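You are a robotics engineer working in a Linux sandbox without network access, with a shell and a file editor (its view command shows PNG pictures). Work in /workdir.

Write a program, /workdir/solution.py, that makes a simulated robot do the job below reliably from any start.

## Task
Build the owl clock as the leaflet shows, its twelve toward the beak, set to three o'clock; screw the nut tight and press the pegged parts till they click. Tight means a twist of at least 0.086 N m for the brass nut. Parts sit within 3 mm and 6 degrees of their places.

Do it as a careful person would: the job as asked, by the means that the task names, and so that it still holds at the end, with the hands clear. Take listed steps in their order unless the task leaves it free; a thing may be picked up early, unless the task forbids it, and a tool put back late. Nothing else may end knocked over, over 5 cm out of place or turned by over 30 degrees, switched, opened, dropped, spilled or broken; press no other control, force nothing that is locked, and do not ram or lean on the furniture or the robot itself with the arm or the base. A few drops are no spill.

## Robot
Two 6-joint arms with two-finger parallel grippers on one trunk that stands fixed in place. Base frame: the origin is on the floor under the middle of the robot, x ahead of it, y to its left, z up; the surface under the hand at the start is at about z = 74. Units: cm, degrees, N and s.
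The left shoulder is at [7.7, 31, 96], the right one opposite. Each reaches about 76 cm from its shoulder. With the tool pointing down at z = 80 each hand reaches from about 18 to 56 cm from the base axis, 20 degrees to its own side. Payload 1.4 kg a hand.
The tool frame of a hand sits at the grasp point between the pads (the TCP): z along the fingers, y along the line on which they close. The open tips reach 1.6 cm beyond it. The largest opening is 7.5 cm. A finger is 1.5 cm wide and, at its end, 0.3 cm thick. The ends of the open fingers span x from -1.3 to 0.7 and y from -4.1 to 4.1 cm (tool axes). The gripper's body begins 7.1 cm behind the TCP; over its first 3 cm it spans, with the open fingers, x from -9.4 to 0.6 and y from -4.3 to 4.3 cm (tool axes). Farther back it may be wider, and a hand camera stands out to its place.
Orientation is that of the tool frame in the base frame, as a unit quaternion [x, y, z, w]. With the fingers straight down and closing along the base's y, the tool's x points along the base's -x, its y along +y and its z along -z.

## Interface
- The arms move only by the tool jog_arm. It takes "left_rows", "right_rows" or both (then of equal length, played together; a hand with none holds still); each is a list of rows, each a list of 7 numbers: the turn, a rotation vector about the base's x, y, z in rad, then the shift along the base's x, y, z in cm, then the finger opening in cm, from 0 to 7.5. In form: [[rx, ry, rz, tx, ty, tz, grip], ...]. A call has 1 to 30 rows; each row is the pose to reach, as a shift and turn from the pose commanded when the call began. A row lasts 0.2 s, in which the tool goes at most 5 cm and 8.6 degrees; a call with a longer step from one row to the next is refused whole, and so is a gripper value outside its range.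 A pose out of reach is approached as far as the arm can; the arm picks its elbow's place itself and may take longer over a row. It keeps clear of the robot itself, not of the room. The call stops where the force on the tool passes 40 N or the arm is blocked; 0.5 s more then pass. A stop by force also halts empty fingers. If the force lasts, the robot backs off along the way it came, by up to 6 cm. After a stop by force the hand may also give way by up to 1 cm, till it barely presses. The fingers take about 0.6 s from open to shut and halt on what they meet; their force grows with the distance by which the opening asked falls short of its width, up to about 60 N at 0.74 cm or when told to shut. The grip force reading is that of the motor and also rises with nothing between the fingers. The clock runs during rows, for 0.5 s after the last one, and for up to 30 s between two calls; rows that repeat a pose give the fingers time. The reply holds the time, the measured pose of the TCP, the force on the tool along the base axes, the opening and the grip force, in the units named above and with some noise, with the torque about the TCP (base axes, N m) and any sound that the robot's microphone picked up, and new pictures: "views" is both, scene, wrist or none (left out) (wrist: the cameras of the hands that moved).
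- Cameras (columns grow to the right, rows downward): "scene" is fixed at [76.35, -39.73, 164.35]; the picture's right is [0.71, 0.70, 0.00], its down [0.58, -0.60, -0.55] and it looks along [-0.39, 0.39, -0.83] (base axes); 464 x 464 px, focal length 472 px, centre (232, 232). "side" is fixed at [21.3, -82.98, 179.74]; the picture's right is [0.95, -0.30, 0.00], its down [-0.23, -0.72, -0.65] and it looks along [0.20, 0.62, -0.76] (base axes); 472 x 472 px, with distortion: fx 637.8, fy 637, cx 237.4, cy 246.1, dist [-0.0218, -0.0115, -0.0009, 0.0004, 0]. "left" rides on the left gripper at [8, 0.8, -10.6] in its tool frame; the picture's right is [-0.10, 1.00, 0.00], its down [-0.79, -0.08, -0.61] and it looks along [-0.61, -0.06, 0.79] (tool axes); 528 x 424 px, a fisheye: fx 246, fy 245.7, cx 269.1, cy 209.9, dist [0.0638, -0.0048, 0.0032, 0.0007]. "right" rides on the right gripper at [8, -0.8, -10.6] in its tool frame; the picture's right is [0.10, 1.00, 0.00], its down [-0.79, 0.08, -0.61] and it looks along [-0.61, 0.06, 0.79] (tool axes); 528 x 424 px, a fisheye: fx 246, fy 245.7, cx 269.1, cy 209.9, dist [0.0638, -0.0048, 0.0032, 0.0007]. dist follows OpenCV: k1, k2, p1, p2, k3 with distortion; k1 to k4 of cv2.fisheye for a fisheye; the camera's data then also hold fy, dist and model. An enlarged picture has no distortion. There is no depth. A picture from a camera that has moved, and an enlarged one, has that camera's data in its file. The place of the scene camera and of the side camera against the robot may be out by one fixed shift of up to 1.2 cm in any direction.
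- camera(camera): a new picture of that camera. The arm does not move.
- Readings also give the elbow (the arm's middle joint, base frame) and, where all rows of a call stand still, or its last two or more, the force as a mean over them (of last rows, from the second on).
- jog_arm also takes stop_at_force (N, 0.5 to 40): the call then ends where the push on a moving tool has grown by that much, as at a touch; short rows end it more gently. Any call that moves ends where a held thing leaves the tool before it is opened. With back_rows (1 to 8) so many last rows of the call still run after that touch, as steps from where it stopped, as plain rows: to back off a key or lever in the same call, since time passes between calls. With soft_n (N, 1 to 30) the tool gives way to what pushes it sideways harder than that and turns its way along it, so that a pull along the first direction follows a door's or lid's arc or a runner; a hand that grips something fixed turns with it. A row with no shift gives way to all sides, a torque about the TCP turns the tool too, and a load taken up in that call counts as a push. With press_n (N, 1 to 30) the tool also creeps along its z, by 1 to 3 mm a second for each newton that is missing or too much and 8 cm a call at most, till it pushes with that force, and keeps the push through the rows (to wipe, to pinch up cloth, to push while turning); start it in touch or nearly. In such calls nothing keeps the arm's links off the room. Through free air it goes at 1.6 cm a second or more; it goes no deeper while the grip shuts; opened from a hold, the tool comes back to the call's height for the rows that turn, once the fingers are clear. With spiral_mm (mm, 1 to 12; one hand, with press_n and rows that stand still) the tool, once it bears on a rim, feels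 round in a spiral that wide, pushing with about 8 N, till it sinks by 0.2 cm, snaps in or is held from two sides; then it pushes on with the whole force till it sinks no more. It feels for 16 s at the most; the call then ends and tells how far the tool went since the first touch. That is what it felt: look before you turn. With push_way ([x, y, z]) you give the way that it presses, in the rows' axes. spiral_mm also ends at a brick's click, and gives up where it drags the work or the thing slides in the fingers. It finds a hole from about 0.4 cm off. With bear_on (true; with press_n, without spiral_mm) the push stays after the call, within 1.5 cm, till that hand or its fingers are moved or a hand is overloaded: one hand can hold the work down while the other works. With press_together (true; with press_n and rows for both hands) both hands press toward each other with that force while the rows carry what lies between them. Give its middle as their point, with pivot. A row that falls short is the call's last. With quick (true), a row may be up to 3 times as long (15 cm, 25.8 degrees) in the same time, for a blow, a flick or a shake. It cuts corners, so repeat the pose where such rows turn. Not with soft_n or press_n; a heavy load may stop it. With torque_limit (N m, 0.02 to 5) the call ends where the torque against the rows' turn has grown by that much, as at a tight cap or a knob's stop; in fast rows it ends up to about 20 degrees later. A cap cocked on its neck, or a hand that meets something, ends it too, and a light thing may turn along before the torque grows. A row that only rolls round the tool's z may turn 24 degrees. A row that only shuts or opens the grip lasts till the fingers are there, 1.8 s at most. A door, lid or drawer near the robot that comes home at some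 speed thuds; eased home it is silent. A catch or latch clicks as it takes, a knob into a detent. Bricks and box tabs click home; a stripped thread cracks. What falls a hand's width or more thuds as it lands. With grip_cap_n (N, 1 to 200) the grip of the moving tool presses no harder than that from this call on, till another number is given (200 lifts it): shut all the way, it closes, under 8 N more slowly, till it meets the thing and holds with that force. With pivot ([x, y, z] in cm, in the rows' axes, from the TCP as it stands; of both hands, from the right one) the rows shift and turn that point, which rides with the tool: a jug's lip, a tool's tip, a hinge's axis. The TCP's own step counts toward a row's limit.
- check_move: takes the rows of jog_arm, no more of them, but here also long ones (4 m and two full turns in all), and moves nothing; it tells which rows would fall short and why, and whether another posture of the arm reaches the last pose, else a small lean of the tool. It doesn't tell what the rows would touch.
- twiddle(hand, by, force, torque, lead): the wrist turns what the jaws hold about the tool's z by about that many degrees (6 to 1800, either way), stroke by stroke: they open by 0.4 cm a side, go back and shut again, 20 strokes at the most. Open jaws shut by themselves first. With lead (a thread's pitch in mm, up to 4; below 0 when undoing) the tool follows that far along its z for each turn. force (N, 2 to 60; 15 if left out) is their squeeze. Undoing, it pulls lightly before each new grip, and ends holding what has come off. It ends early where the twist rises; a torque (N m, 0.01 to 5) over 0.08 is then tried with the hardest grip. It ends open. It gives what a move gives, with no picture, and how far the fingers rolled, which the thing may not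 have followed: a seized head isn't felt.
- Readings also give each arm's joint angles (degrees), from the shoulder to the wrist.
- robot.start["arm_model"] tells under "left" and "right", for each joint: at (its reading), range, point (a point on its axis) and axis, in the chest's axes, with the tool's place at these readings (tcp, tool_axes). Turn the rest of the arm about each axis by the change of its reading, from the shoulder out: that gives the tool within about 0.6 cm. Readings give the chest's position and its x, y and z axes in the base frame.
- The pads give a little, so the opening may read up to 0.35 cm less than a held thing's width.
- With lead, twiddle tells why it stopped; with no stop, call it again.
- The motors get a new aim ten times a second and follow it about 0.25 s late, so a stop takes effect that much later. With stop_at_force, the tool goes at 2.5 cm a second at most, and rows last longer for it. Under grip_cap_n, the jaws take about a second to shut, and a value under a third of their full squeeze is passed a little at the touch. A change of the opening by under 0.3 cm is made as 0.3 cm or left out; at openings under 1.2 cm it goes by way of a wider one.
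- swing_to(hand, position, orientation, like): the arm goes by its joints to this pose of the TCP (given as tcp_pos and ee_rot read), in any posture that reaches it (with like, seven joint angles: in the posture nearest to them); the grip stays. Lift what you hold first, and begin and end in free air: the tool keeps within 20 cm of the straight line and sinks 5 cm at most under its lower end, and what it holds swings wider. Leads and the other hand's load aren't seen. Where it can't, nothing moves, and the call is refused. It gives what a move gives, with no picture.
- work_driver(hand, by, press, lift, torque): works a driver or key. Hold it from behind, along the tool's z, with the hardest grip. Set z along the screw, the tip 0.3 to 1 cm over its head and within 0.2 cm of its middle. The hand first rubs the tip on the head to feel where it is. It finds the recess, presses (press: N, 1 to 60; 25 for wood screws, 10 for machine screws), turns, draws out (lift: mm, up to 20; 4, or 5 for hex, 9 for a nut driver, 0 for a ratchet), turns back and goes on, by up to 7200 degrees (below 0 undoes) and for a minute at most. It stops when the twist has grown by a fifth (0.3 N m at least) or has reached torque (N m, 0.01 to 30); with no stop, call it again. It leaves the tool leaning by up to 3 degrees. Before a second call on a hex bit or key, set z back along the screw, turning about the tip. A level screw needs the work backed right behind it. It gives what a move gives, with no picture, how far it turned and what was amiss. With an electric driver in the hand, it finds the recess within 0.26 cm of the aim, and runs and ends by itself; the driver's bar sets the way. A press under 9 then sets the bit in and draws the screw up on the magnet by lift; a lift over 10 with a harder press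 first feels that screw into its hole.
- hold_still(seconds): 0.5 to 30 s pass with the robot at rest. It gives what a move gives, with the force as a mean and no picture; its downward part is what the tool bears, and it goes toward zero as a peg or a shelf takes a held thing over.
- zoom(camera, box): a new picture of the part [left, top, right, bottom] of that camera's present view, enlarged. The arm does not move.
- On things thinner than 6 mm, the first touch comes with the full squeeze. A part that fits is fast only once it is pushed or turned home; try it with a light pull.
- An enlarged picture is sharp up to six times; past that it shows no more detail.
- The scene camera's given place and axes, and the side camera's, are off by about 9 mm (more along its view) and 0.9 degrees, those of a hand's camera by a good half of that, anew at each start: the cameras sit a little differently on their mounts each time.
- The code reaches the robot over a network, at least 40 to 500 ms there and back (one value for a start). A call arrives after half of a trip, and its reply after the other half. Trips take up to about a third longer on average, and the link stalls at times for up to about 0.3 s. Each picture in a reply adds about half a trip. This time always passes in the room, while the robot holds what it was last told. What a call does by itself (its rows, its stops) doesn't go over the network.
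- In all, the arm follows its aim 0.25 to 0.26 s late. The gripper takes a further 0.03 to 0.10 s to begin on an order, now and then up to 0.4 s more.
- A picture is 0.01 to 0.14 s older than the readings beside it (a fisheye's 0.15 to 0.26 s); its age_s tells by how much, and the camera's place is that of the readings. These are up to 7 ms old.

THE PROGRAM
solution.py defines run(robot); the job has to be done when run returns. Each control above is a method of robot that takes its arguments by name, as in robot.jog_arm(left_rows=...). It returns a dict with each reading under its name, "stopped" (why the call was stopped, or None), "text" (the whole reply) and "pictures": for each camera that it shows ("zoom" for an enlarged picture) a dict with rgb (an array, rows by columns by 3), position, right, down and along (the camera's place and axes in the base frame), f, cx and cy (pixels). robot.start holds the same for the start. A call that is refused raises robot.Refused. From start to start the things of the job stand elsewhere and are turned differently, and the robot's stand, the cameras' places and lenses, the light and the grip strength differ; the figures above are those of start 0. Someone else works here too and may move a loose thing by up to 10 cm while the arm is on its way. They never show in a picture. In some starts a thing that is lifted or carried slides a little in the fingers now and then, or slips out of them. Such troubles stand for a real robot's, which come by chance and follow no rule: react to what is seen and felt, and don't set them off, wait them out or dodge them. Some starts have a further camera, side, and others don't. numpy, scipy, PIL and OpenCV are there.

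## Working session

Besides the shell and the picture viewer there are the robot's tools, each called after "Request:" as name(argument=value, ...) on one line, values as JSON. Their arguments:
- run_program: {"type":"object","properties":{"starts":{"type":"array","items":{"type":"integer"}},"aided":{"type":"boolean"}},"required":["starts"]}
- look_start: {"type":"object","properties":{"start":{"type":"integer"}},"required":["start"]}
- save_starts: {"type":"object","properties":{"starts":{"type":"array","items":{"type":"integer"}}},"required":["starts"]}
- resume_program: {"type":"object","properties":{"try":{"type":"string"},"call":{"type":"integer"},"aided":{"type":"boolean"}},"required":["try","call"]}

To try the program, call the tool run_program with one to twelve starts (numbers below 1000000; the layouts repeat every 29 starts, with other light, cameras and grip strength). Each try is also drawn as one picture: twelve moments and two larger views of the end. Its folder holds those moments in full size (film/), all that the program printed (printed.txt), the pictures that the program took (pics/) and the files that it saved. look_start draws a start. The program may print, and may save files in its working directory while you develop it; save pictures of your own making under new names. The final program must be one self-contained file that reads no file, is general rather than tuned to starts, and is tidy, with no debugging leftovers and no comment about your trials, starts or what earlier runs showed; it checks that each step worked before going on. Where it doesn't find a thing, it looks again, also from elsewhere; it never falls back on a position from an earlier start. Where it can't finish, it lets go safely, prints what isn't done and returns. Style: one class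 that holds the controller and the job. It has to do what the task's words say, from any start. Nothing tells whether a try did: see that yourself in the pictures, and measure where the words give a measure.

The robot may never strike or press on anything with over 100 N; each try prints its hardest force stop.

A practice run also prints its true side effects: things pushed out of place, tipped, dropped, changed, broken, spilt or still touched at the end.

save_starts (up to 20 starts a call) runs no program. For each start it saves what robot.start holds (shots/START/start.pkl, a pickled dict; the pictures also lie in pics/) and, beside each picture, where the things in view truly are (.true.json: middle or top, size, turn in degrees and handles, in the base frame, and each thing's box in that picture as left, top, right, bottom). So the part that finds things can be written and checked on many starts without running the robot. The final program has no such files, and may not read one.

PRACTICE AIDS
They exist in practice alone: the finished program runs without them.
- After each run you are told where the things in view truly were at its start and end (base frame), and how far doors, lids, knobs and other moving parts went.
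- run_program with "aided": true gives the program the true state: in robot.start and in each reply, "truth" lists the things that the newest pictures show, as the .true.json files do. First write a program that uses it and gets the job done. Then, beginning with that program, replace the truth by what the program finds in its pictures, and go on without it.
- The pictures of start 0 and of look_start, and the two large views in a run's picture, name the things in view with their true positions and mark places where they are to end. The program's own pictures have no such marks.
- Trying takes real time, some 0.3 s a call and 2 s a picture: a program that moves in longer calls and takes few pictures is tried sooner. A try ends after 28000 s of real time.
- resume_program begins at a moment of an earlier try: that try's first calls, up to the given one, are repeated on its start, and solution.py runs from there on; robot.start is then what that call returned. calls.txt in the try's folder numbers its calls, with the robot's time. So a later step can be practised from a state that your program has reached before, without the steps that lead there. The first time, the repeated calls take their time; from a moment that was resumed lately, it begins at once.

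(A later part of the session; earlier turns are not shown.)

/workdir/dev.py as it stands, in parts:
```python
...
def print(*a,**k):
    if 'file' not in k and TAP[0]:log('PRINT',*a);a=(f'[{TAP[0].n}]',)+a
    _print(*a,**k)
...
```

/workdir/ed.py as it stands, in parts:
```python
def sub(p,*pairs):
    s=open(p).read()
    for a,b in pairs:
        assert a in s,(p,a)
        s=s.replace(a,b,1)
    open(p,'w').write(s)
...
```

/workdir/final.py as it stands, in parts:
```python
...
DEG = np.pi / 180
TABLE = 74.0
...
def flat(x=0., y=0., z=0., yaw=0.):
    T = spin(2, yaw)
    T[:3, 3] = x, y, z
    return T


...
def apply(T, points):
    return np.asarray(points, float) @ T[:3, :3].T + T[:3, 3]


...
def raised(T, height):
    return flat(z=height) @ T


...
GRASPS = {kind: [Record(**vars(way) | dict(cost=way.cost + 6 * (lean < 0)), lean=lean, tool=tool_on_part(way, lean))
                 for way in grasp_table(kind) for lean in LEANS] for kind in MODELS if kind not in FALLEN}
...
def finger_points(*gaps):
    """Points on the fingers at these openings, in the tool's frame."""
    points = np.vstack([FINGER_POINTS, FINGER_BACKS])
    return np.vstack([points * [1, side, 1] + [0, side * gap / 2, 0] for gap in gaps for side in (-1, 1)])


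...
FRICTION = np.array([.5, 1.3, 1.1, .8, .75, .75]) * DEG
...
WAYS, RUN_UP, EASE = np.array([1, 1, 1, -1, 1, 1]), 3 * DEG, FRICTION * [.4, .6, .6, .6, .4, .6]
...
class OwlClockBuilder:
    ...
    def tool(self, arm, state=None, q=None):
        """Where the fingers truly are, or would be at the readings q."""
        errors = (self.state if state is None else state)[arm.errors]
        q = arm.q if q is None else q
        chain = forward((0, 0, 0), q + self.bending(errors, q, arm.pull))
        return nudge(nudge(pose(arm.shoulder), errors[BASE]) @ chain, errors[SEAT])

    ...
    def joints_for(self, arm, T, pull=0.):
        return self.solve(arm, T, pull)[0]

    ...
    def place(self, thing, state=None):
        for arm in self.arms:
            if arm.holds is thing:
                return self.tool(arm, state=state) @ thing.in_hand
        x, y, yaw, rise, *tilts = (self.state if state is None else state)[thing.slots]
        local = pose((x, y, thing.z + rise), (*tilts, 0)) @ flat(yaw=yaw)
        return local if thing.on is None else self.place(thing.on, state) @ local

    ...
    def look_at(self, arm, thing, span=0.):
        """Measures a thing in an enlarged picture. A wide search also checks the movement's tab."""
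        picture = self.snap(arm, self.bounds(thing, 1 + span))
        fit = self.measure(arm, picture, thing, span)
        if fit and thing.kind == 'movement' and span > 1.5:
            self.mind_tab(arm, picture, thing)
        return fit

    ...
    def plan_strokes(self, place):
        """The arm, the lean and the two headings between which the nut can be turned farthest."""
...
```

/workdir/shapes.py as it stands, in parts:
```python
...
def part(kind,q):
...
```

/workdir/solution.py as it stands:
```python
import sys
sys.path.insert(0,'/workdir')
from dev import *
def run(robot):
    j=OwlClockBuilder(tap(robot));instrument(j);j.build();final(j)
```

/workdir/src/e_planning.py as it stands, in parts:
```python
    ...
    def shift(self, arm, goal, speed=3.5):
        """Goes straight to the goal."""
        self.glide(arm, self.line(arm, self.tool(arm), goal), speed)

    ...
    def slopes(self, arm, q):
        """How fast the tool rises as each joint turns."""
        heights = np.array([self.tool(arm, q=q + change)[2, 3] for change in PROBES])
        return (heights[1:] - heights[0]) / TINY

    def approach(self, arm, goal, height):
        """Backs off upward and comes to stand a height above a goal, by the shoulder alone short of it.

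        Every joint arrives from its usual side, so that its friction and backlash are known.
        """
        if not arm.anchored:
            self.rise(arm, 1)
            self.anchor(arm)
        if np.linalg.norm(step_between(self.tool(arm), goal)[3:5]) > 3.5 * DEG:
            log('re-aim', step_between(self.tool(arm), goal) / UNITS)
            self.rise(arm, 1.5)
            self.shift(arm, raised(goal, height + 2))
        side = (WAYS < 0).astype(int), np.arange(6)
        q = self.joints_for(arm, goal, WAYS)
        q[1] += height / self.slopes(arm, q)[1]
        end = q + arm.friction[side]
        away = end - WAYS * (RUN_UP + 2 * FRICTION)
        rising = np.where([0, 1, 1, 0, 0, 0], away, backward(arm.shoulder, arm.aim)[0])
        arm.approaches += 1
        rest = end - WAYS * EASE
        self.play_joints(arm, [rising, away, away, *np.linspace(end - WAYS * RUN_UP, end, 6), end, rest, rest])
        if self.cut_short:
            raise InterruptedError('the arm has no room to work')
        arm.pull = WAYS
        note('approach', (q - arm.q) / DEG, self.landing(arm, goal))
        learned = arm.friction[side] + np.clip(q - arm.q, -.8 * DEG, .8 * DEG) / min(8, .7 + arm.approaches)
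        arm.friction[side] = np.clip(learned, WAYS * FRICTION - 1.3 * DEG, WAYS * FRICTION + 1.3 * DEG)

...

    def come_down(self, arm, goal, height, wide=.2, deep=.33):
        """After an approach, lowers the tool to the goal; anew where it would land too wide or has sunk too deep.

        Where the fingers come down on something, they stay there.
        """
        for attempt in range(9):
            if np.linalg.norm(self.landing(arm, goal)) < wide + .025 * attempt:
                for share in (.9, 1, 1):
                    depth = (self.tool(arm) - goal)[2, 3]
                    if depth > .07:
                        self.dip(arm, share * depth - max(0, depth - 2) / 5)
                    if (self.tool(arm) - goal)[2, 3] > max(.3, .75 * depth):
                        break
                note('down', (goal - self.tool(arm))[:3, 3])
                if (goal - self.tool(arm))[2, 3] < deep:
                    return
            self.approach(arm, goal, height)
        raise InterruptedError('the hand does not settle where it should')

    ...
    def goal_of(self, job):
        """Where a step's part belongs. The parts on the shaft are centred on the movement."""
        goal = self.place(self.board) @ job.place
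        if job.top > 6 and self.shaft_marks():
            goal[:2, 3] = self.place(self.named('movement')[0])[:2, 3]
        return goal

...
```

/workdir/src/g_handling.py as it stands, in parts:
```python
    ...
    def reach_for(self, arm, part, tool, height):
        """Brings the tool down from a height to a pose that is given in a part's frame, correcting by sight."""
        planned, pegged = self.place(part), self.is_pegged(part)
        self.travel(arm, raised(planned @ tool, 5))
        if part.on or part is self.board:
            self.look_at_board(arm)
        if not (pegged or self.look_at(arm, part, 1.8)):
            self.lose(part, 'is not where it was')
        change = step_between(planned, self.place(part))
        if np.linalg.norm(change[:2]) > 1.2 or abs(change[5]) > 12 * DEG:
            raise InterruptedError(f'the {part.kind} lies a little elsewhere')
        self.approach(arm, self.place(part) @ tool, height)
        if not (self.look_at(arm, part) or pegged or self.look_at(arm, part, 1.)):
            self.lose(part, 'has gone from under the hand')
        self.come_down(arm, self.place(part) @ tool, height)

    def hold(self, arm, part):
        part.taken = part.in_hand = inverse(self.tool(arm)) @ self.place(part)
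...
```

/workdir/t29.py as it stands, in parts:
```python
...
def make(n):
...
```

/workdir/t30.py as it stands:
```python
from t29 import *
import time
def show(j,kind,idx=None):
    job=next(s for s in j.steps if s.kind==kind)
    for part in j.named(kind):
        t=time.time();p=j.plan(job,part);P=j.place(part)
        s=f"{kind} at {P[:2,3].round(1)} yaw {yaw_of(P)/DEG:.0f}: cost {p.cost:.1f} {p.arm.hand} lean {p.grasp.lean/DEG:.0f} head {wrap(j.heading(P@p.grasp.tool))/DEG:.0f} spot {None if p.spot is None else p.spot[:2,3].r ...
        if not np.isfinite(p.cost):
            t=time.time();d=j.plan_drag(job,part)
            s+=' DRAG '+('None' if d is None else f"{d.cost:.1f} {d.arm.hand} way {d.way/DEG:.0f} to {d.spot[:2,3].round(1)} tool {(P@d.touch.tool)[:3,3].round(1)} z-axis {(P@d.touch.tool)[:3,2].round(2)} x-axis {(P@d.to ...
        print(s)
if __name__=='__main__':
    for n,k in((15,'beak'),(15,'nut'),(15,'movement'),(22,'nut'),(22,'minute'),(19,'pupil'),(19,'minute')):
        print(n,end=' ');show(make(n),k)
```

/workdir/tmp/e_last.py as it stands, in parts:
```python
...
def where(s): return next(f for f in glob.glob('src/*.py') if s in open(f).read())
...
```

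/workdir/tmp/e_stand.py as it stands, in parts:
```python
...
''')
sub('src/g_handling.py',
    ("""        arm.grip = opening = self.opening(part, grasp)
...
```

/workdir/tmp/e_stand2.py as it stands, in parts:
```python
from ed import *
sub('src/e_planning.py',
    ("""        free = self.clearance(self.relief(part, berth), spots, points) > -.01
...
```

Request:
run_program(starts=[202,197,24,57], aided=true)

```text
start 202: the program ran to its end; ended at 1572 s after 838 calls; force stops 1, the hardest at 40 N; side effects: none; picture: runs/057_start202/film.png
truly, at the start (base frame, cm): owl board middle [41.9, -4.0, 75.4], turned -83.0 degrees; clock face middle [48.9, 25.5, 74.7], turned -1.0 degrees; eye disc middle [40.6, -46.6, 74.4], turned -20.0 degrees; eye disc middle [36.5, -37.3, 74.4], turned -96.0 degrees; clock movement middle [27.0, 26.3, 76.6], turned -88.0 degrees; brass nut middle [56.7, 35.7, 74.4], turned 5.0 degrees; hour hand middle [32.2, 39.5, 74.4], turned -14.0 degrees; minute hand middle [66.2, 17.2, 74.4], turned -148.0 degrees; centre cap middle [54.1, 16.4, 74.5], turned -8.0 degrees; owl wing middle [46.4, -29.1, 74.4], turned 63.0 degrees; owl pupil middle [48.0, -52.2, 74.7], turned -28.0 degrees; owl foot middle [20.5, -8.5, 74.5], turned 168.0 degrees; owl wing middle [57.2, -35.8, 74.4], turned -21.0 degrees; owl pupil middle [22.4, -30.5, 74.7], turned -137.0 degrees; owl foot middle [28.2, -42.7, 74.5], turned -20.0 degrees; owl beak middle [34.4, -28.7, 74.6], turned -87.0 degrees
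truly, at the end (base frame, cm): owl board middle [41.9, -4.1, 75.4], turned -83.0 degrees; clock face middle [37.9, -4.6, 77.5], turned -81.0 degrees; eye disc middle [49.0, 0.4, 75.7], turned -27.0 degrees; eye disc middle [49.9, -6.7, 75.7], turned -164.0 degrees; clock movement middle [38.7, -4.5, 77.8], turned -83.0 degrees; brass nut middle [38.0, -4.6, 77.6], turned -47.0 degrees; hour hand middle [38.1, -5.9, 78.5], turned -83.0 degrees; minute hand middle [40.1, -4.3, 79.4], turned -83.0 degrees; centre cap middle [38.0, -4.6, 80.4], turned -87.0 degrees; owl wing middle [36.8, 4.1, 75.7], turned -83.0 degrees; owl pupil middle [49.8, -6.8, 76.8], turned -96.0 degrees; owl foot middle [30.0, -9.0, 75.7], turned -84.0 degrees; owl wing middle [38.9, -13.3, 75.7], turned -83.0 degrees; owl pupil middle [49.0, 0.4, 76.8], turned 48.0 degrees; owl foot middle [29.2, -2.2, 75.7], turned -83.0 degrees; owl beak middle [45.7, -3.6, 75.8], turned -82.0 degrees
[447] Setback: the pupil has not gone onto its peg.
[509] Setback: the hand was stopped on its way.
[836] The owl clock is built.
[838] END {'wing': [[1.2, 0.0], [1.2, 0.0]], 'foot': [[1.2, -1.0], [1.2, 0.0]], 'beak': [[1.2, 1.0]], 'eye': [[1.2, 56.0], [1.2, -81.0]], 'pupil': [[2.1, -13.0], [2.1, 131.0]], 'movement': [[1.2, 0.0]], 'face': [[2.8, 2.0]], 'nut': [[3.2, 36.0]], 'hour': [[4.1, -90.0]], 'minute': [[5.0, 0.0]], 'cap': [[5.8, -4.0]]}

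start 197: the program ran to its end; ended at 1804 s after 929 calls; force stops 0; side effects: none; picture: runs/057_start197/film.png
truly, at the start (base frame, cm): owl board middle [42.0, 10.3, 75.4], turned 86.0 degrees; clock face middle [39.7, 31.8, 74.7], turned 83.0 degrees; eye disc middle [26.7, -31.1, 74.4], turned -32.0 degrees; eye disc middle [46.4, -42.3, 74.4], turned 41.0 degrees; clock movement middle [24.6, 38.8, 76.6], turned -3.0 degrees; brass nut middle [20.4, 5.0, 74.4], turned -98.0 degrees; hour hand middle [45.8, 53.0, 74.4], turned 45.0 degrees; minute hand middle [60.6, 32.0, 74.4], turned 180.0 degrees; centre cap middle [54.3, 39.5, 74.5], turned -173.0 degrees; owl wing middle [51.3, -11.6, 74.4], turned 89.0 degrees; owl pupil middle [36.4, -13.5, 74.7], turned -140.0 degrees; owl foot middle [21.5, -19.4, 74.5], turned 89.0 degrees; owl wing middle [34.9, -44.6, 74.4], turned 79.0 degrees; owl pupil middle [46.6, -21.6, 74.7], turned 51.0 degrees; owl foot middle [49.0, -33.3, 74.5], turned 40.0 degrees; owl beak middle [55.4, -20.0, 74.6], turned -166.0 degrees
truly, at the end (base frame, cm): owl board middle [42.0, 10.4, 75.4], turned 86.0 degrees; clock face middle [46.0, 10.0, 77.5], turned 85.0 degrees; eye disc middle [34.2, 7.4, 75.7], turned 8.0 degrees; eye disc middle [34.8, 14.5, 75.7], turned 110.0 degrees; clock movement middle [45.2, 10.1, 77.8], turned 86.0 degrees; brass nut middle [45.9, 10.1, 77.6], turned -116.0 degrees; hour hand middle [46.0, 11.4, 78.5], turned 86.0 degrees; minute hand middle [43.8, 10.2, 79.4], turned 86.0 degrees; centre cap middle [45.9, 10.1, 80.4], turned 63.0 degrees; owl wing middle [46.7, 18.8, 75.7], turned 86.0 degrees; owl pupil middle [34.7, 14.5, 76.8], turned -113.0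 degrees; owl foot middle [54.1, 6.0, 75.7], turned 86.0 degrees; owl wing middle [45.4, 1.3, 75.7], turned 85.0 degrees; owl pupil middle [34.2, 7.4, 76.8], turned 137.0 degrees; owl foot middle [54.6, 12.8, 75.7], turned 86.0 degrees; owl beak middle [38.2, 10.7, 75.8], turned 86.0 degrees
[926] The owl clock is built.
[929] END {'wing': [[1.2, 0.0], [1.2, -1.0]], 'foot': [[1.2, 0.0], [1.2, 0.0]], 'beak': [[1.2, 0.0]], 'eye': [[1.2, -78.0], [1.2, 24.0]], 'pupil': [[2.1, 161.0], [2.1, 51.0]], 'movement': [[1.2, 0.0]], 'face': [[2.8, -1.0]], 'nut': [[3.2, 158.0]], 'hour': [[4.1, -90.0]], 'minute': [[5.0, 0.0]], 'cap': [[5.8, -23.0]]}

start 24: the program ran to its end; ended at 1877 s after 846 calls; force stops 0; side effects: none; picture: runs/057_start24/film.png
truly, at the start (base frame, cm): owl board middle [41.3, -6.9, 75.4], turned -91.0 degrees; clock face middle [53.4, 25.2, 74.7], turned 3.0 degrees; eye disc middle [28.3, -44.8, 74.4], turned 66.0 degrees; eye disc middle [40.9, -36.5, 74.4], turned 76.0 degrees; clock movement middle [30.6, 29.9, 76.6], turned 63.0 degrees; brass nut middle [41.0, 27.2, 74.4], turned -18.0 degrees; hour hand middle [45.1, 43.9, 74.4], turned 126.0 degrees; minute hand middle [27.4, 22.9, 74.4], turned -85.0 degrees; centre cap middle [60.5, 1.8, 74.5], turned -106.0 degrees; owl wing middle [46.7, -22.7, 74.4], turned -93.0 degrees; owl pupil middle [22.0, -23.7, 74.7], turned 142.0 degrees; owl foot middle [42.0, -45.8, 74.5], turned 0.0 degrees; owl wing middle [54.1, -34.6, 74.4], turned -59.0 degrees; owl pupil middle [28.9, -25.8, 74.7], turned 59.0 degrees; owl foot middle [53.8, -43.3, 74.5], turned -77.0 degrees; owl beak middle [36.6, -27.5, 74.6], turned -69.0 degrees
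truly, at the end (base frame, cm): owl board middle [44.0, 2.0, 75.4], turned -93.0 degrees; clock face middle [40.1, 2.2, 77.5], turned -92.0 degrees; eye disc middle [51.3, -2.0, 75.7], turned 167.0 degrees; eye disc middle [51.7, 5.2, 75.7], turned 76.0 degrees; clock movement middle [40.7, 2.2, 77.8], turned -93.0 degrees; brass nut middle [40.0, 2.3, 77.6], turned 127.0 degrees; hour hand middle [39.9, 0.9, 78.5], turned -94.0 degrees; minute hand middle [42.1, 2.1, 79.4], turned -94.0 degrees; centre cap middle [40.0, 2.3, 80.4], turned 119.0 degrees; owl wing middle [39.4, -6.5, 75.7], turned -93.0 degrees; owl pupil middle [51.7, 5.2, 76.8], turned 33.0 degrees; owl foot middle [31.4, -0.7, 75.7], turned -93.0 degrees; owl wing middle [40.4, 11.0, 75.7], turned -93.0 degrees; owl pupil middle [51.3, -2.0, 76.8], turned 41.0 degrees; owl foot middle [31.8, 6.1, 75.7], turned -93.0 degrees; owl beak middle [47.8, 1.8, 75.8], turned -93.0 degrees
[307] Setback: the eye has not gone onto its peg.
[486] Setback: the fingers have missed the face.
[517] Setback: the face is not on its peg.
[563] Setback: the nut has left the fingers.
[844] The owl clock is built.
[846] END {'wing': [[1.2, 0.0], [1.2, 0.0]], 'foot': [[1.2, 0.0], [1.2, 0.0]], 'beak': [[1.2, 0.0]], 'eye': [[1.2, -100.0], [1.2, 169.0]], 'pupil': [[2.1, 126.0], [2.1, 134.0]], 'movement': [[1.2, 0.0]], 'face': [[2.8, 1.0]], 'nut': [[3.2, -140.0]], 'hour': [[4.1, -91.0]], 'minute': [[5.0, -1.0]], 'cap': [[5.8, -148.0]]}

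start 57: the program ran to its end; ended at 1651 s after 784 calls; force stops 0; side effects: none; picture: runs/057_start57/film.png
truly, at the start (base frame, cm): owl board middle [41.9, -4.0, 75.4], turned -83.0 degrees; clock face middle [48.9, 25.5, 74.7], turned -1.0 degrees; eye disc middle [40.6, -46.6, 74.4], turned -20.0 degrees; eye disc middle [36.5, -37.3, 74.4], turned -96.0 degrees; clock movement middle [27.0, 26.3, 76.6], turned -88.0 degrees; brass nut middle [56.7, 35.7, 74.4], turned 5.0 degrees; hour hand middle [32.2, 39.5, 74.4], turned -14.0 degrees; minute hand middle [66.2, 17.2, 74.4], turned -148.0 degrees; centre cap middle [54.1, 16.4, 74.5], turned -8.0 degrees; owl wing middle [46.4, -29.1, 74.4], turned 63.0 degrees; owl pupil middle [48.0, -52.2, 74.7], turned -28.0 degrees; owl foot middle [20.5, -8.5, 74.5], turned 168.0 degrees; owl wing middle [57.2, -35.8, 74.4], turned -21.0 degrees; owl pupil middle [22.4, -30.5, 74.7], turned -137.0 degrees; owl foot middle [28.2, -42.7, 74.5], turned -20.0 degrees; owl beak middle [34.4, -28.7, 74.6], turned -87.0 degrees
truly, at the end (base frame, cm): owl board middle [41.7, -4.1, 75.4], turned -83.0 degrees; clock face middle [37.8, -4.6, 77.5], turned -81.0 degrees; eye disc middle [48.7, 0.4, 75.7], turned -27.0 degrees; eye disc middle [49.6, -6.7, 75.7], turned -164.0 degrees; clock movement middle [38.4, -4.4, 77.8], turned -83.0 degrees; brass nut middle [37.7, -4.5, 77.6], turned 156.0 degrees; hour hand middle [37.9, -5.9, 78.5], turned -83.0 degrees; minute hand middle [39.8, -4.3, 79.4], turned -83.0 degrees; centre cap middle [37.7, -4.5, 80.4], turned -164.0 degrees; owl wing middle [36.6, 4.2, 75.7], turned -83.0 degrees; owl pupil middle [49.6, -6.7, 76.8], turned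 -96.0 degrees; owl foot middle [29.8, -8.9, 75.7], turned -83.0 degrees; owl wing middle [38.7, -13.3, 75.7], turned -83.0 degrees; owl pupil middle [48.7, 0.4, 76.8], turned 110.0 degrees; owl foot middle [29.0, -2.2, 75.7], turned -83.0 degrees; owl beak middle [45.5, -3.6, 75.8], turned -84.0 degrees
[152] Setback: the wing is not where it was.
[440] Setback: the movement lies a little elsewhere.
[782] The owl clock is built.
[784] END {'wing': [[1.2, 0.0], [1.2, 0.0]], 'foot': [[1.2, 0.0], [1.2, 0.0]], 'beak': [[1.2, -1.0]], 'eye': [[1.2, 56.0], [1.2, -81.0]], 'pupil': [[2.1, -13.0], [2.1, -167.0]], 'movement': [[1.2, 0.0]], 'face': [[2.8, 2.0]], 'nut': [[3.2, -121.0]], 'hour': [[4.1, -90.0]], 'minute': [[5.0, 0.0]], 'cap': [[5.8, -81.0]]}
```

```bash
cd /workdir && grep -n "^\[\(49[0-9]\|50[0-9]\|51[0-9]\|52[0-9]\|53[0-9]\)\]" runs/057_start202/log.txt | cut -c1-260; grep "^\[\(50[0-9]\|51[0-9]\)\]" runs/057_start202/notes.txt | cut -c1-200; echo; grep -n "^\[\(47[5-9]\|48[0-9]\|49[0-9]\|50[0-9]\|51[0-9]\|52[0-9]\|53[0-9]\)\]" runs/057_start24/log.txt | cut -c1-260
```

```text
173:[492] tab [9.81 0.74 0.72 0.66]
174:[495] gripping at [-0.17 -0.03 -0.06 -0.1  -0.09  0.25]
175:[497] gap 5.1 5.1 0.2
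176:[499] lifted [-0.02 -0.23  0.   -0.13  0.    0.47] [-0.02 -0.24  0.02 -0.93  0.28  0.54] [(0.86, 147)]
177:[506] plan movement left 8.0 0.09 [28.18 25.73 -0.05] False
178:[508] tab [12.09  0.83  0.73  0.82]
179:[509]     jog_arm stopped in row 7 (left hand): the force on the tool passed its limit at 40 N (the readings are from after the stop); the commanded pose is now the measured one | stopped in row 7 (left hand): the force on the tool passed its limit at 40 N
180:[509] PRINT Setback: the hand was stopped on its way.
181:[509] plan movement left 0.0 0.25 [28.19 25.75 -0.18] False
182:[512] tab [14.31  0.65  0.69  0.78]
183:[514]   surprise movement 78.13 0.95 185 [-0.35 -0.12 -0.45 -0.53  0.53  0.01]
184:[514] re-aim [ 0.54  4.24  3.75 -7.66 -0.61 -0.16]
185:[518] gripping at [-0.07  0.16  0.04  0.05 -0.41  0.09]
186:[520] gap 5.1 5.1 -0.13
187:[522] lifted [ 0.    0.1   0.03 -0.53  0.02 -0.14] [ 0.01  0.11  0.02 -0.98 -0.1  -0.15] [(0.94, 198)]
188:[532] dip movement 0 2 [ 0.03 -0.02] 0 0.09
189:[539] dip movement 1 2 [-0.11 -0.04] 0 0.11
[502] approach [-0.61 -0.62 -0.13  0.34 -0.21 -0.57] [ 0.08 -0.16]
[513] approach [ 1.68  4.51  3.65 -3.98  0.82  1.67] [0.31 0.43]
[517] approach [ 0.14 -0.55 -0.35  0.02 -0.18  0.07] [-0.19  0.11]
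[518] down [ 0.16 -0.07  0.04]

166:[478] seat movement 0.82 [ 0.02 -0.04  0.21 -0.18  0.28  0.19] -0.11 [([-0.03, 0.04, 1.2, 0.0], 0)]
167:[478] DONE 9 movement [([-0.03, 0.04, 1.2, 0.0], 0)]
168:[478] CHECKPOINT step9
169:[478] plan face left 8.0 0.09 [  53.74   24.85 -117.87] False
170:[483] gripping at [-0.04 -0.02 -0.02  0.02  0.2  -0.17]
171:[485] gap 0.53 0.6 -1.33
172:[486] PRINT Setback: the fingers have missed the face.
173:[486] plan face left 8.0 0.09 [  53.94   24.76 -106.84] False
174:[491] gripping at [-0.07 -0.13  0.19  0.11 -0.05 -0.28]
175:[493] gap 0.55 0.6 -0.31
176:[495] lifted [-0.03  0.16  0.17 -0.2  -0.08  1.15] [-0.04  0.16  0.16 -0.23  0.21  1.18] [(0.87, 242)]
177:[502] dip face 0 0 [-0.06 -0.05] 0 0.88
178:[503] slid [ 0.13 -0.11 -1.07]
179:[505] slid [-0.35  0.18 -0.29]
180:[507] on peg? face (0.73, 74) 0.42 3.27 2.85
181:[511] seat face 0.86 [-0.02  0.03 -0.24  0.04  0.09  1.42] 0.33 [([0.0, 0.04, 2.8, 99.0], 0)]
182:[514] seat face 0.84 [-0.04  0.04 -0.28 -0.03 -0.1   1.4 ] 0.33 [([0.0, 0.04, 2.8, 99.0], 0)]
183:[517] seat face 0.89 [-0.05  0.02 -0.25 -0.   -0.02 -9.18] 0.33 [([0.0, 0.04, 2.8, 99.0], 0)]
184:[517] PRINT Setback: the face is not on its peg.
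185:[520] blob [41.98  0.48] 161.1 True face 0.93 True [77.2] [40.32  2.03 76.87 -0.11  0.07  5.61]
186:[520] plan face left 8.0 0.09 [40.16  2.17  5.62] False
187:[531] gripping at [-0.08 -0.07 -0.04  0.01 -0.27  0.21]
188:[533] gap 0.49 0.6 0.09
189:[535] lifted [0.06 0.16 0.08 0.05 0.1  0.34] [ 0.07  0.08 -0.03  0.18 -0.05  0.17] [(0.92, 238)]
```

```bash
cd /workdir && grep -h "out of reach\|stopped" runs/057_*/log.txt | cut -c1-240 | head -20; for s in 202 197 24 57; do grep -m2 -A3 "plan .* -[0-9]" runs/057_start$s/log.txt | head -5 | cut -c1-200; done; grep -n "^\[\(43[0-9]\|44[0-9]\|45[0-9]\)\]" runs/057_start202/log.txt | cut -c1-200; grep -n "^\[\(29[0-9]\|30[0-9]\|31[0-9]\)\]" runs/057_start24/log.txt | cut -c1-200
```

```text
[509]     jog_arm stopped in row 7 (left hand): the force on the tool passed its limit at 40 N (the readings are from after the stop); the commanded pose is now the measured one | stopped in row 7 (left hand): the force on the tool passed i
[509] PRINT Setback: the hand was stopped on its way.
[563]     jog_arm stopped in row 6 (left hand): the held thing left the tool; the commanded pose is now the measured one | stopped in row 6 (left hand): the held thing left the tool; the commanded pose is now the measured one
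[116] plan wing right 8.0 0.19 [ 56.27 -34.73 -21.01] False
[127] gripping at [ 0.07 -0.06  0.18  0.28 -0.03 -0.09]
[129] gap 3.47 3.53 0.05
[131] lifted [-0.   -0.07  0.16 -0.09  0.28 -0.43] [-0.01 -0.05  0.13 -0.06  0.14 -0.46] [(0.28, 39)]
--
[108] plan wing right 8.0 3.34 [ 50.81 -10.83  89.8 ] [ 40.  -6. 120.]
[114] gripping at [ 0.08  0.09  0.04 -0.28  0.25 -0.13]
[116] gap 3.47 3.53 -0.11
[118] lifted [ 0.02 -0.11  0.09 -0.37 -0.13  1.09] [ 0.02 -0.13  0.08 -0.48  0.    1.16] [(0.94, 131)]
[125] plan wing left 8.0 0.09 [ 40.01  -5.97 120.09] False
[76] plan wing right 8.0 0.09 [ 48.17 -23.03 -93.02] False
[85] gripping at [0.09 0.01 0.1  0.04 0.16 0.1 ]
[87] gap 3.46 3.53 -0.03
[89] lifted [ 0.01  0.02  0.12  0.12 -0.21  0.57] [ 0.    0.03  0.1   0.12 -0.17  0.48] [(0.88, 116)]
--
[117] plan wing right 8.0 0.17 [ 56.37 -34.59 -20.85] False
[127] gripping at [ 0.11  0.14  0.19 -0.14  0.17 -0.04]
[129] gap 3.47 3.53 -0.08
[131] lifted [ 0.    0.06  0.17  0.13 -0.04  0.37] [ 0.01  0.07  0.15  0.11 -0.09  0.34] [(0.28, 39)]
--
147:[437] dip pupil 0 0 [0.03 0.05] 0 0.31
148:[439] push 5 [ 2.9  1.4 10.3] 78.26
149:[440] push 9 [-7.  -4.6 11.8] 78.14
150:[441] push 13 [-1.5 -1.  16.2] 78.01
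151:[442] push 17 [ 0.5 -0.1 20.6] 77.89
152:[443] push 21 [-2.4 -2.6 24.4] 77.71
153:[444] push 25 [ 3.5  2.3 28.2] 77.52
154:[447] on peg? pupil (0.86, 225) 0.26 0.04 0.3
155:[447] PRINT Setback: the pupil has not gone onto its peg.
156:[457] blob [ 43.61 -13.39] 2.3 True pupil 0.23 True [74.  75.2] [ 45.69 -12.75  75.2   -0.23  -0.24   0.  ]
157:[458] blob [ 52.15 -14.04] 5.9 True pupil 0.91 True [74.] [ 52.29 -13.95  73.99  -0.03   0.13   0.  ]
158:[458] plan pupil right 0.0 0.58 [ 52.29 -13.96   0.  ] False
100:[295] dip eye 0 4 [0.04 0.03] 0 0.12
101:[303] dip eye 1 2 [-0.1  -0.02] 0 0.43
102:[304] slid [-0.17 -0.05 -1.35]
103:[305] slid [-0.17  0.03 -1.34]
104:[306] SLID eye [ 0.2  -0.01  0.19 -1.05  1.04 -0.01] 0.52 0.98
105:[307]   surprise board 38.29 0.85 144 [ 0.19 -0.09 -0.16 -0.1  -0.06 -0.03]
106:[307] on peg? eye (0.85, 144) 0.21 -0.01 1.05
107:[307] PRINT Setback: the eye has not gone onto its peg.
108:[319] blob [ 26.4  -18.38] 20.8 True eye 0.99 True [74.] [ 26.34 -18.21  73.93  -0.33   0.11   0.  ]
109:[319] plan eye left 16.0 1.32 [ 26.32 -18.18   0.  ] False
```

```bash
cd /workdir && cat > t48.py <<'EOF'
"offline: how near a finger comes to the shaft during an approach"
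from t30 import *
def nearest(j,arm,goal,height,start,gap,axis,top,run):
    q=j.joints_for(arm,goal,WAYS);q[1]+=height/j.slopes(arm,q)[1]
    q0=j.joints_for(arm,start) if start is not None else q
    away=q-WAYS*run;rising=np.where([0,1,1,0,0,0],away,q0)
    path=np.vstack([np.linspace(q0,rising,15),np.linspace(rising,away,15),np.linspace(away,q,15)])
    F=finger_points(gap);F=np.vstack([F,(F[:,None]+F[None,::3]).reshape(-1,3)/2]);F=F[np.abs(F[:,1])>gap/2-.01]
    d=[]
    for qq in path:
        P=apply(j.tool(arm,q=qq),F);d.append(np.hypot(np.linalg.norm(P[:,:2]-axis,axis=1),np.maximum(P[:,2]-top,0)).min())
    return round(min(d),1)
if __name__=='__main__':
    j=make(28);arm=j.arms[0]
    g=next(g for g in GRASPS['movement'] if abs(g.lean-8*DEG)<.01)
    for r in (20,24,28,32,36,42):
      for off in (0,15,30,45):
        P=flat(6+r,30,TABLE,off*DEG);goal=P@g.tool
        print('movement r',r,'off',off,[(nearest(j,arm,goal,1.08,raised(goal,5),7.5,P[:2,3],TABLE+5.2,run*DEG),nearest(j,arm,goal,1.08,None,7.5,P[:2,3],TABLE+5.2,run*DEG)) for run in (3,2,1.5,1.2)])
    for n in (0,3,9,16,22,23,24,28):
        j=make(n);job=next(s for s in j.steps if s.kind=='nut');G=j.goal_of(job);s=j.plan_strokes(G)
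        for z in (0,.6):
            goal=flat(*G[:2,3],G[2,3]+z,s.start)@s.tool
            print('nut',n,z,'r',round(np.linalg.norm((G[:3,3]-s.arm.shoulder)[:2])),'head',round((s.start-s.outward)/DEG),[(nearest(j,s.arm,goal,1.2,raised(goal,1.8),4.4,G[:2,3],TABLE+6.4,run*DEG)) for run in (3,2,1.5,1.2)])
EOF
python t48.py | sed 's/np.float64//g'; cat runs/052_start27/printed.txt
```

```text
movement r 20 off 0 [((0.7), (0.0)), ((0.0), (0.3)), ((0.0), (0.9)), ((0.0), (1.2))]
movement r 20 off 15 [((0.7), (0.0)), ((0.1), (0.4)), ((0.0), (0.9)), ((0.0), (1.2))]
movement r 20 off 30 [((1.0), (0.2)), ((0.8), (0.8)), ((0.7), (1.2)), ((0.7), (1.5))]
movement r 20 off 45 [((1.5), (1.2)), ((1.8), (1.4)), ((1.7), (1.7)), ((1.7), (1.9))]
movement r 24 off 0 [((1.0), (0.0)), ((0.7), (0.6)), ((0.2), (1.1)), ((0.0), (1.5))]
movement r 24 off 15 [((1.0), (0.0)), ((0.7), (0.6)), ((0.2), (1.2)), ((0.1), (1.5))]
movement r 24 off 30 [((1.1), (0.4)), ((1.2), (1.0)), ((0.9), (1.5)), ((0.8), (1.7))]
movement r 24 off 45 [((1.6), (1.4)), ((1.9), (1.6)), ((1.8), (1.9)), ((1.8), (2.1))]
movement r 28 off 0 [((1.3), (0.0)), ((1.3), (0.8)), ((0.8), (1.3)), ((0.5), (1.6))]
movement r 28 off 15 [((1.1), (0.0)), ((1.3), (0.8)), ((0.8), (1.3)), ((0.4), (1.7))]
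movement r 28 off 30 [((1.2), (0.6)), ((1.6), (1.2)), ((1.2), (1.6)), ((1.1), (1.9))]
movement r 28 off 45 [((1.6), (1.5)), ((2.1), (1.7)), ((1.9), (2.1)), ((1.8), (2.3))]
movement r 32 off 0 [((1.5), (0.0)), ((1.7), (0.9)), ((1.2), (1.4)), ((0.9), (1.8))]
movement r 32 off 15 [((1.3), (0.0)), ((1.8), (1.0)), ((1.2), (1.5)), ((0.9), (1.8))]
movement r 32 off 30 [((1.3), (0.8)), ((1.9), (1.3)), ((1.5), (1.8)), ((1.3), (2.0))]
movement r 32 off 45 [((1.6), (1.5)), ((2.1), (1.8)), ((2.1), (2.2)), ((2.0), (2.4))]
movement r 36 off 0 [((1.7), (0.1)), ((2.1), (1.1)), ((1.6), (1.6)), ((1.2), (1.9))]
movement r 36 off 15 [((1.4), (0.2)), ((2.0), (1.1)), ((1.6), (1.6)), ((1.3), (1.9))]
movement r 36 off 30 [((1.4), (0.9)), ((2.0), (1.5)), ((1.8), (1.9)), ((1.6), (2.1))]
movement r 36 off 45 [((1.6), (1.6)), ((2.2), (2.0)), ((2.3), (2.3)), ((2.1), (2.5))]
movement r 42 off 0 [((2.0), (0.3)), ((2.3), (1.3)), ((1.9), (1.7)), ((1.6), (2.0))]
movement r 42 off 15 [((1.6), (0.5)), ((2.1), (1.4)), ((1.9), (1.8)), ((1.6), (2.1))]
movement r 42 off 30 [((1.5), (1.2)), ((2.1), (1.7)), ((2.1), (2.1)), ((1.8), (2.3))]
movement r 42 off 45 [((1.6), (1.6)), ((2.2), (2.1)), ((2.5), (2.4)), ((2.3), (2.6))]
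nut 0 0 r 38 head 110 [(0.6), (0.6), (0.8), (1.0)]
nut 0 0.6 r 38 head 110 [(0.9), (0.9), (0.9), (1.0)]
nut 3 0 r 39 head 110 [(0.7), (0.7), (0.8), (1.0)]
nut 3 0.6 r 39 head 110 [(1.0), (1.0), (1.0), (1.1)]
nut 9 0 r 39 head 110 [(0.7), (0.7), (0.8), (1.0)]
nut 9 0.6 r 39 head 110 [(1.0), (1.0), (1.0), (1.0)]
nut 16 0 r 45 head 110 [(1.0), (1.0), (1.0), (1.1)]
nut 16 0.6 r 45 head 110 [(1.2), (1.2), (1.2), (1.2)]
nut 22 0 r 35 head 110 [(0.5), (0.5), (0.7), (0.9)]
nut 22 0.6 r 35 head 110 [(0.9), (0.9), (0.9), (1.0)]
nut 23 0 r 45 head 110 [(0.9), (0.9), (1.0), (1.1)]
nut 23 0.6 r 45 head 110 [(1.2), (1.2), (1.2), (1.2)]
nut 24 0 r 39 head 110 [(0.7), (0.7), (0.8), (1.0)]
nut 24 0.6 r 39 head 110 [(1.0), (1.0), (1.0), (1.0)]
nut 28 0 r 47 head 110 [(1.0), (1.0), (1.0), (1.2)]
nut 28 0.6 r 47 head 110 [(1.3), (1.3), (1.3), (1.3)]
Setback: the hand does not settle where it should.
Setback: the fingers have missed the wing.
Setback: the hand was stopped on its way.
Setback: the wing is not where it was.
Setback: the wing is not where it was.
Setback: the movement lies a little elsewhere.
Setback: the minute has not gone onto its peg.
The owl clock is built.
```

```bash
cd /workdir && cat > tmp/e_run.py <<'EOF'
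from ed import *
sub('src/e_planning.py',
    ("def approach(self, arm, goal, height):", "def approach(self, arm, goal, height, run_up=RUN_UP):"),
    ("away = end - WAYS * (RUN_UP + 2 * FRICTION)", "away = end - WAYS * (run_up + 2 * FRICTION)"),
    ("np.linspace(end - WAYS * RUN_UP, end, 6)", "np.linspace(end - WAYS * run_up, end, 6)"),
    ("def come_down(self, arm, goal, height, wide=.2, deep=.33):", "def come_down(self, arm, goal, height, wide=.2, deep=.33, run_up=RUN_UP):"),
    ("""            self.approach(arm, goal, height)
        raise InterruptedError('the hand does not settle where it should')""",
     """            self.approach(arm, goal, height, run_up)
        raise InterruptedError('the hand does not settle where it should')"""))
sub('src/g_handling.py',
    ("""        self.approach(arm, self.place(part) @ tool, height)
        if not (self.look_at(arm, part) or pegged""", """        run_up = RUN_UP
        if part.kind == 'movement':  # on a full run-up, a finger could meet the shaft
            run_up = RUN_UP / 2
            self.shift(arm, raised(self.place(part) @ tool, height + .4))
        self.approach(arm, self.place(part) @ tool, height, run_up)
        if not (self.look_at(arm, part) or pegged"""),
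    ("""        self.come_down(arm, self.place(part) @ tool, height)

    def hold(""", """        self.come_down(arm, self.place(part) @ tool, height, run_up=run_up)

    def hold("""))
EOF
PYTHONPATH=. python tmp/e_run.py && python build.py && python - <<'EOF' | sed 's/np.float64//g'
from t48 import *
j=make(28);arm=j.arms[0]
g=next(g for g in GRASPS['movement'] if abs(g.lean-8*DEG)<.01)
for r in (20,24,32,42):
    P=flat(6+r,30,TABLE,0);goal=P@g.tool
    print(r,[nearest(j,arm,goal,1.08,raised(goal,h),7.5,P[:2,3],TABLE+5.2,1.5*DEG) for h in (1.1,1.5,2.1,3.1)])
EOF
```

```text
unused globals []
lines 2443 long []
20 [(1.6), (1.6), (1.6), (1.6)]
24 [(1.9), (1.9), (1.9), (1.9)]
32 [(2.2), (2.2), (2.2), (2.2)]
42 [(2.5), (2.5), (2.5), (2.5)]
```

```bash
cd /workdir && python build.py && cp final.py solution.py && cp final.py tmp/final058.py && rm -rf tmp/src058 && cp -r src tmp/src058 && wc -l solution.py && head -60 solution.py && ls runs | tail -8
```

```text
unused globals []
lines 2443 long []
2443 solution.py
"""Builds the owl clock with two soft arms, guided by the hand cameras.

Every thing has a small model made of convex solids. Fitting a model's edges to a picture gives
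its pose; a Kalman filter joins these fits into the places of the things and the errors of the
arms. Units: cm, rad and N, unless a name says degrees.
"""
import contextlib
import itertools
from types import SimpleNamespace as Record

import cv2
import numpy as np
from scipy.spatial import ConvexHull
from scipy.spatial.transform import Rotation

DEG = np.pi / 180
TABLE = 74.0
HANDS = ('left', 'right')
# No change, then a tiny change of each of six numbers, for taking slopes.
TINY = 1e-4
PROBES = np.vstack([np.zeros(6), TINY * np.eye(6)])


# ------------------------------------------------------------------ poses

def unit(v):
    return v / (np.linalg.norm(v, axis=-1, keepdims=True) + 1e-12)


def wrap(angle):
    return (angle + np.pi) % (2 * np.pi) - np.pi


def pose(shift=(0, 0, 0), turn=(0, 0, 0)):
    """A 4x4 pose from a shift and a rotation vector or matrix."""
    turn = np.asarray(turn, float)
    T = np.eye(4)
    T[:3, :3] = turn if turn.ndim == 2 else cv2.Rodrigues(turn)[0]
    T[:3, 3] = shift
    return T


def spin(axis, angle):
    """Poses that turn about the x (0), y (1) or z (2) axis; the angle may be an array."""
    i, j = (axis + 1) % 3, (axis + 2) % 3
    T = np.zeros(np.shape(angle) + (4, 4)) + np.eye(4)
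    T[..., i, i] = T[..., j, j] = np.cos(angle)
    T[..., j, i] = np.sin(angle)
    T[..., i, j] = -T[..., j, i]
    return T


def flat(x=0., y=0., z=0., yaw=0.):
    T = spin(2, yaw)
    T[:3, 3] = x, y, z
    return T


def inverse(T):
    return pose(-T[:3, :3].T @ T[:3, 3], T[:3, :3].T)
055_start190
055_start196
055_start197
055_start202
057_start197
057_start202
057_start24
057_start57
```

```bash
cd /workdir; cmp final.py solution.py && echo same
```

```text
same
```

Request:
look_start(start=0)

```text
time_s: 0.0
left_tcp_pos: [34.5, 49.9, 95.53]
left_ee_rot: [-0.006, 1.0, 0.01, 0.004]
left_contact_force: [0.2, 1.0, 0.1]
left_ft_torque: [-0.03, 0.03, -0.02]
left_finger_gap: 7.5
left_gripper_force: 0.1
left_joint angles: [-31.0, 24.2, 0.0, 80.6, 74.2, 90.6, -30.2]
left_elbow: [16.99, 36.6, 120.09]
right_tcp_pos: [34.4, -19.09, 95.42]
right_ee_rot: [-0.004, 1.0, 0.007, -0.002]
right_contact_force: [0.0, 0.1, -1.4]
right_ft_torque: [-0.01, -0.02, 0.0]
right_finger_gap: 7.5
right_gripper_force: 0.1
right_joint angles: [18.1, 16.3, 0.0, 91.8, 71.9, 89.2, 17.6]
right_elbow: [14.9, -27.11, 121.29]
chest position: [0.02, 0.01, 95.99]
chest axes: [[1.0, 0.0, 0.0], [0.0, 1.0, 0.0], [0.0, 0.0, 1.0]]
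pictures: runs/058_start0/pics/000_scene.png, runs/058_start0/pics/000_right.png, runs/058_start0/pics/000_left.png, runs/058_start0/pics/000_side.png
```

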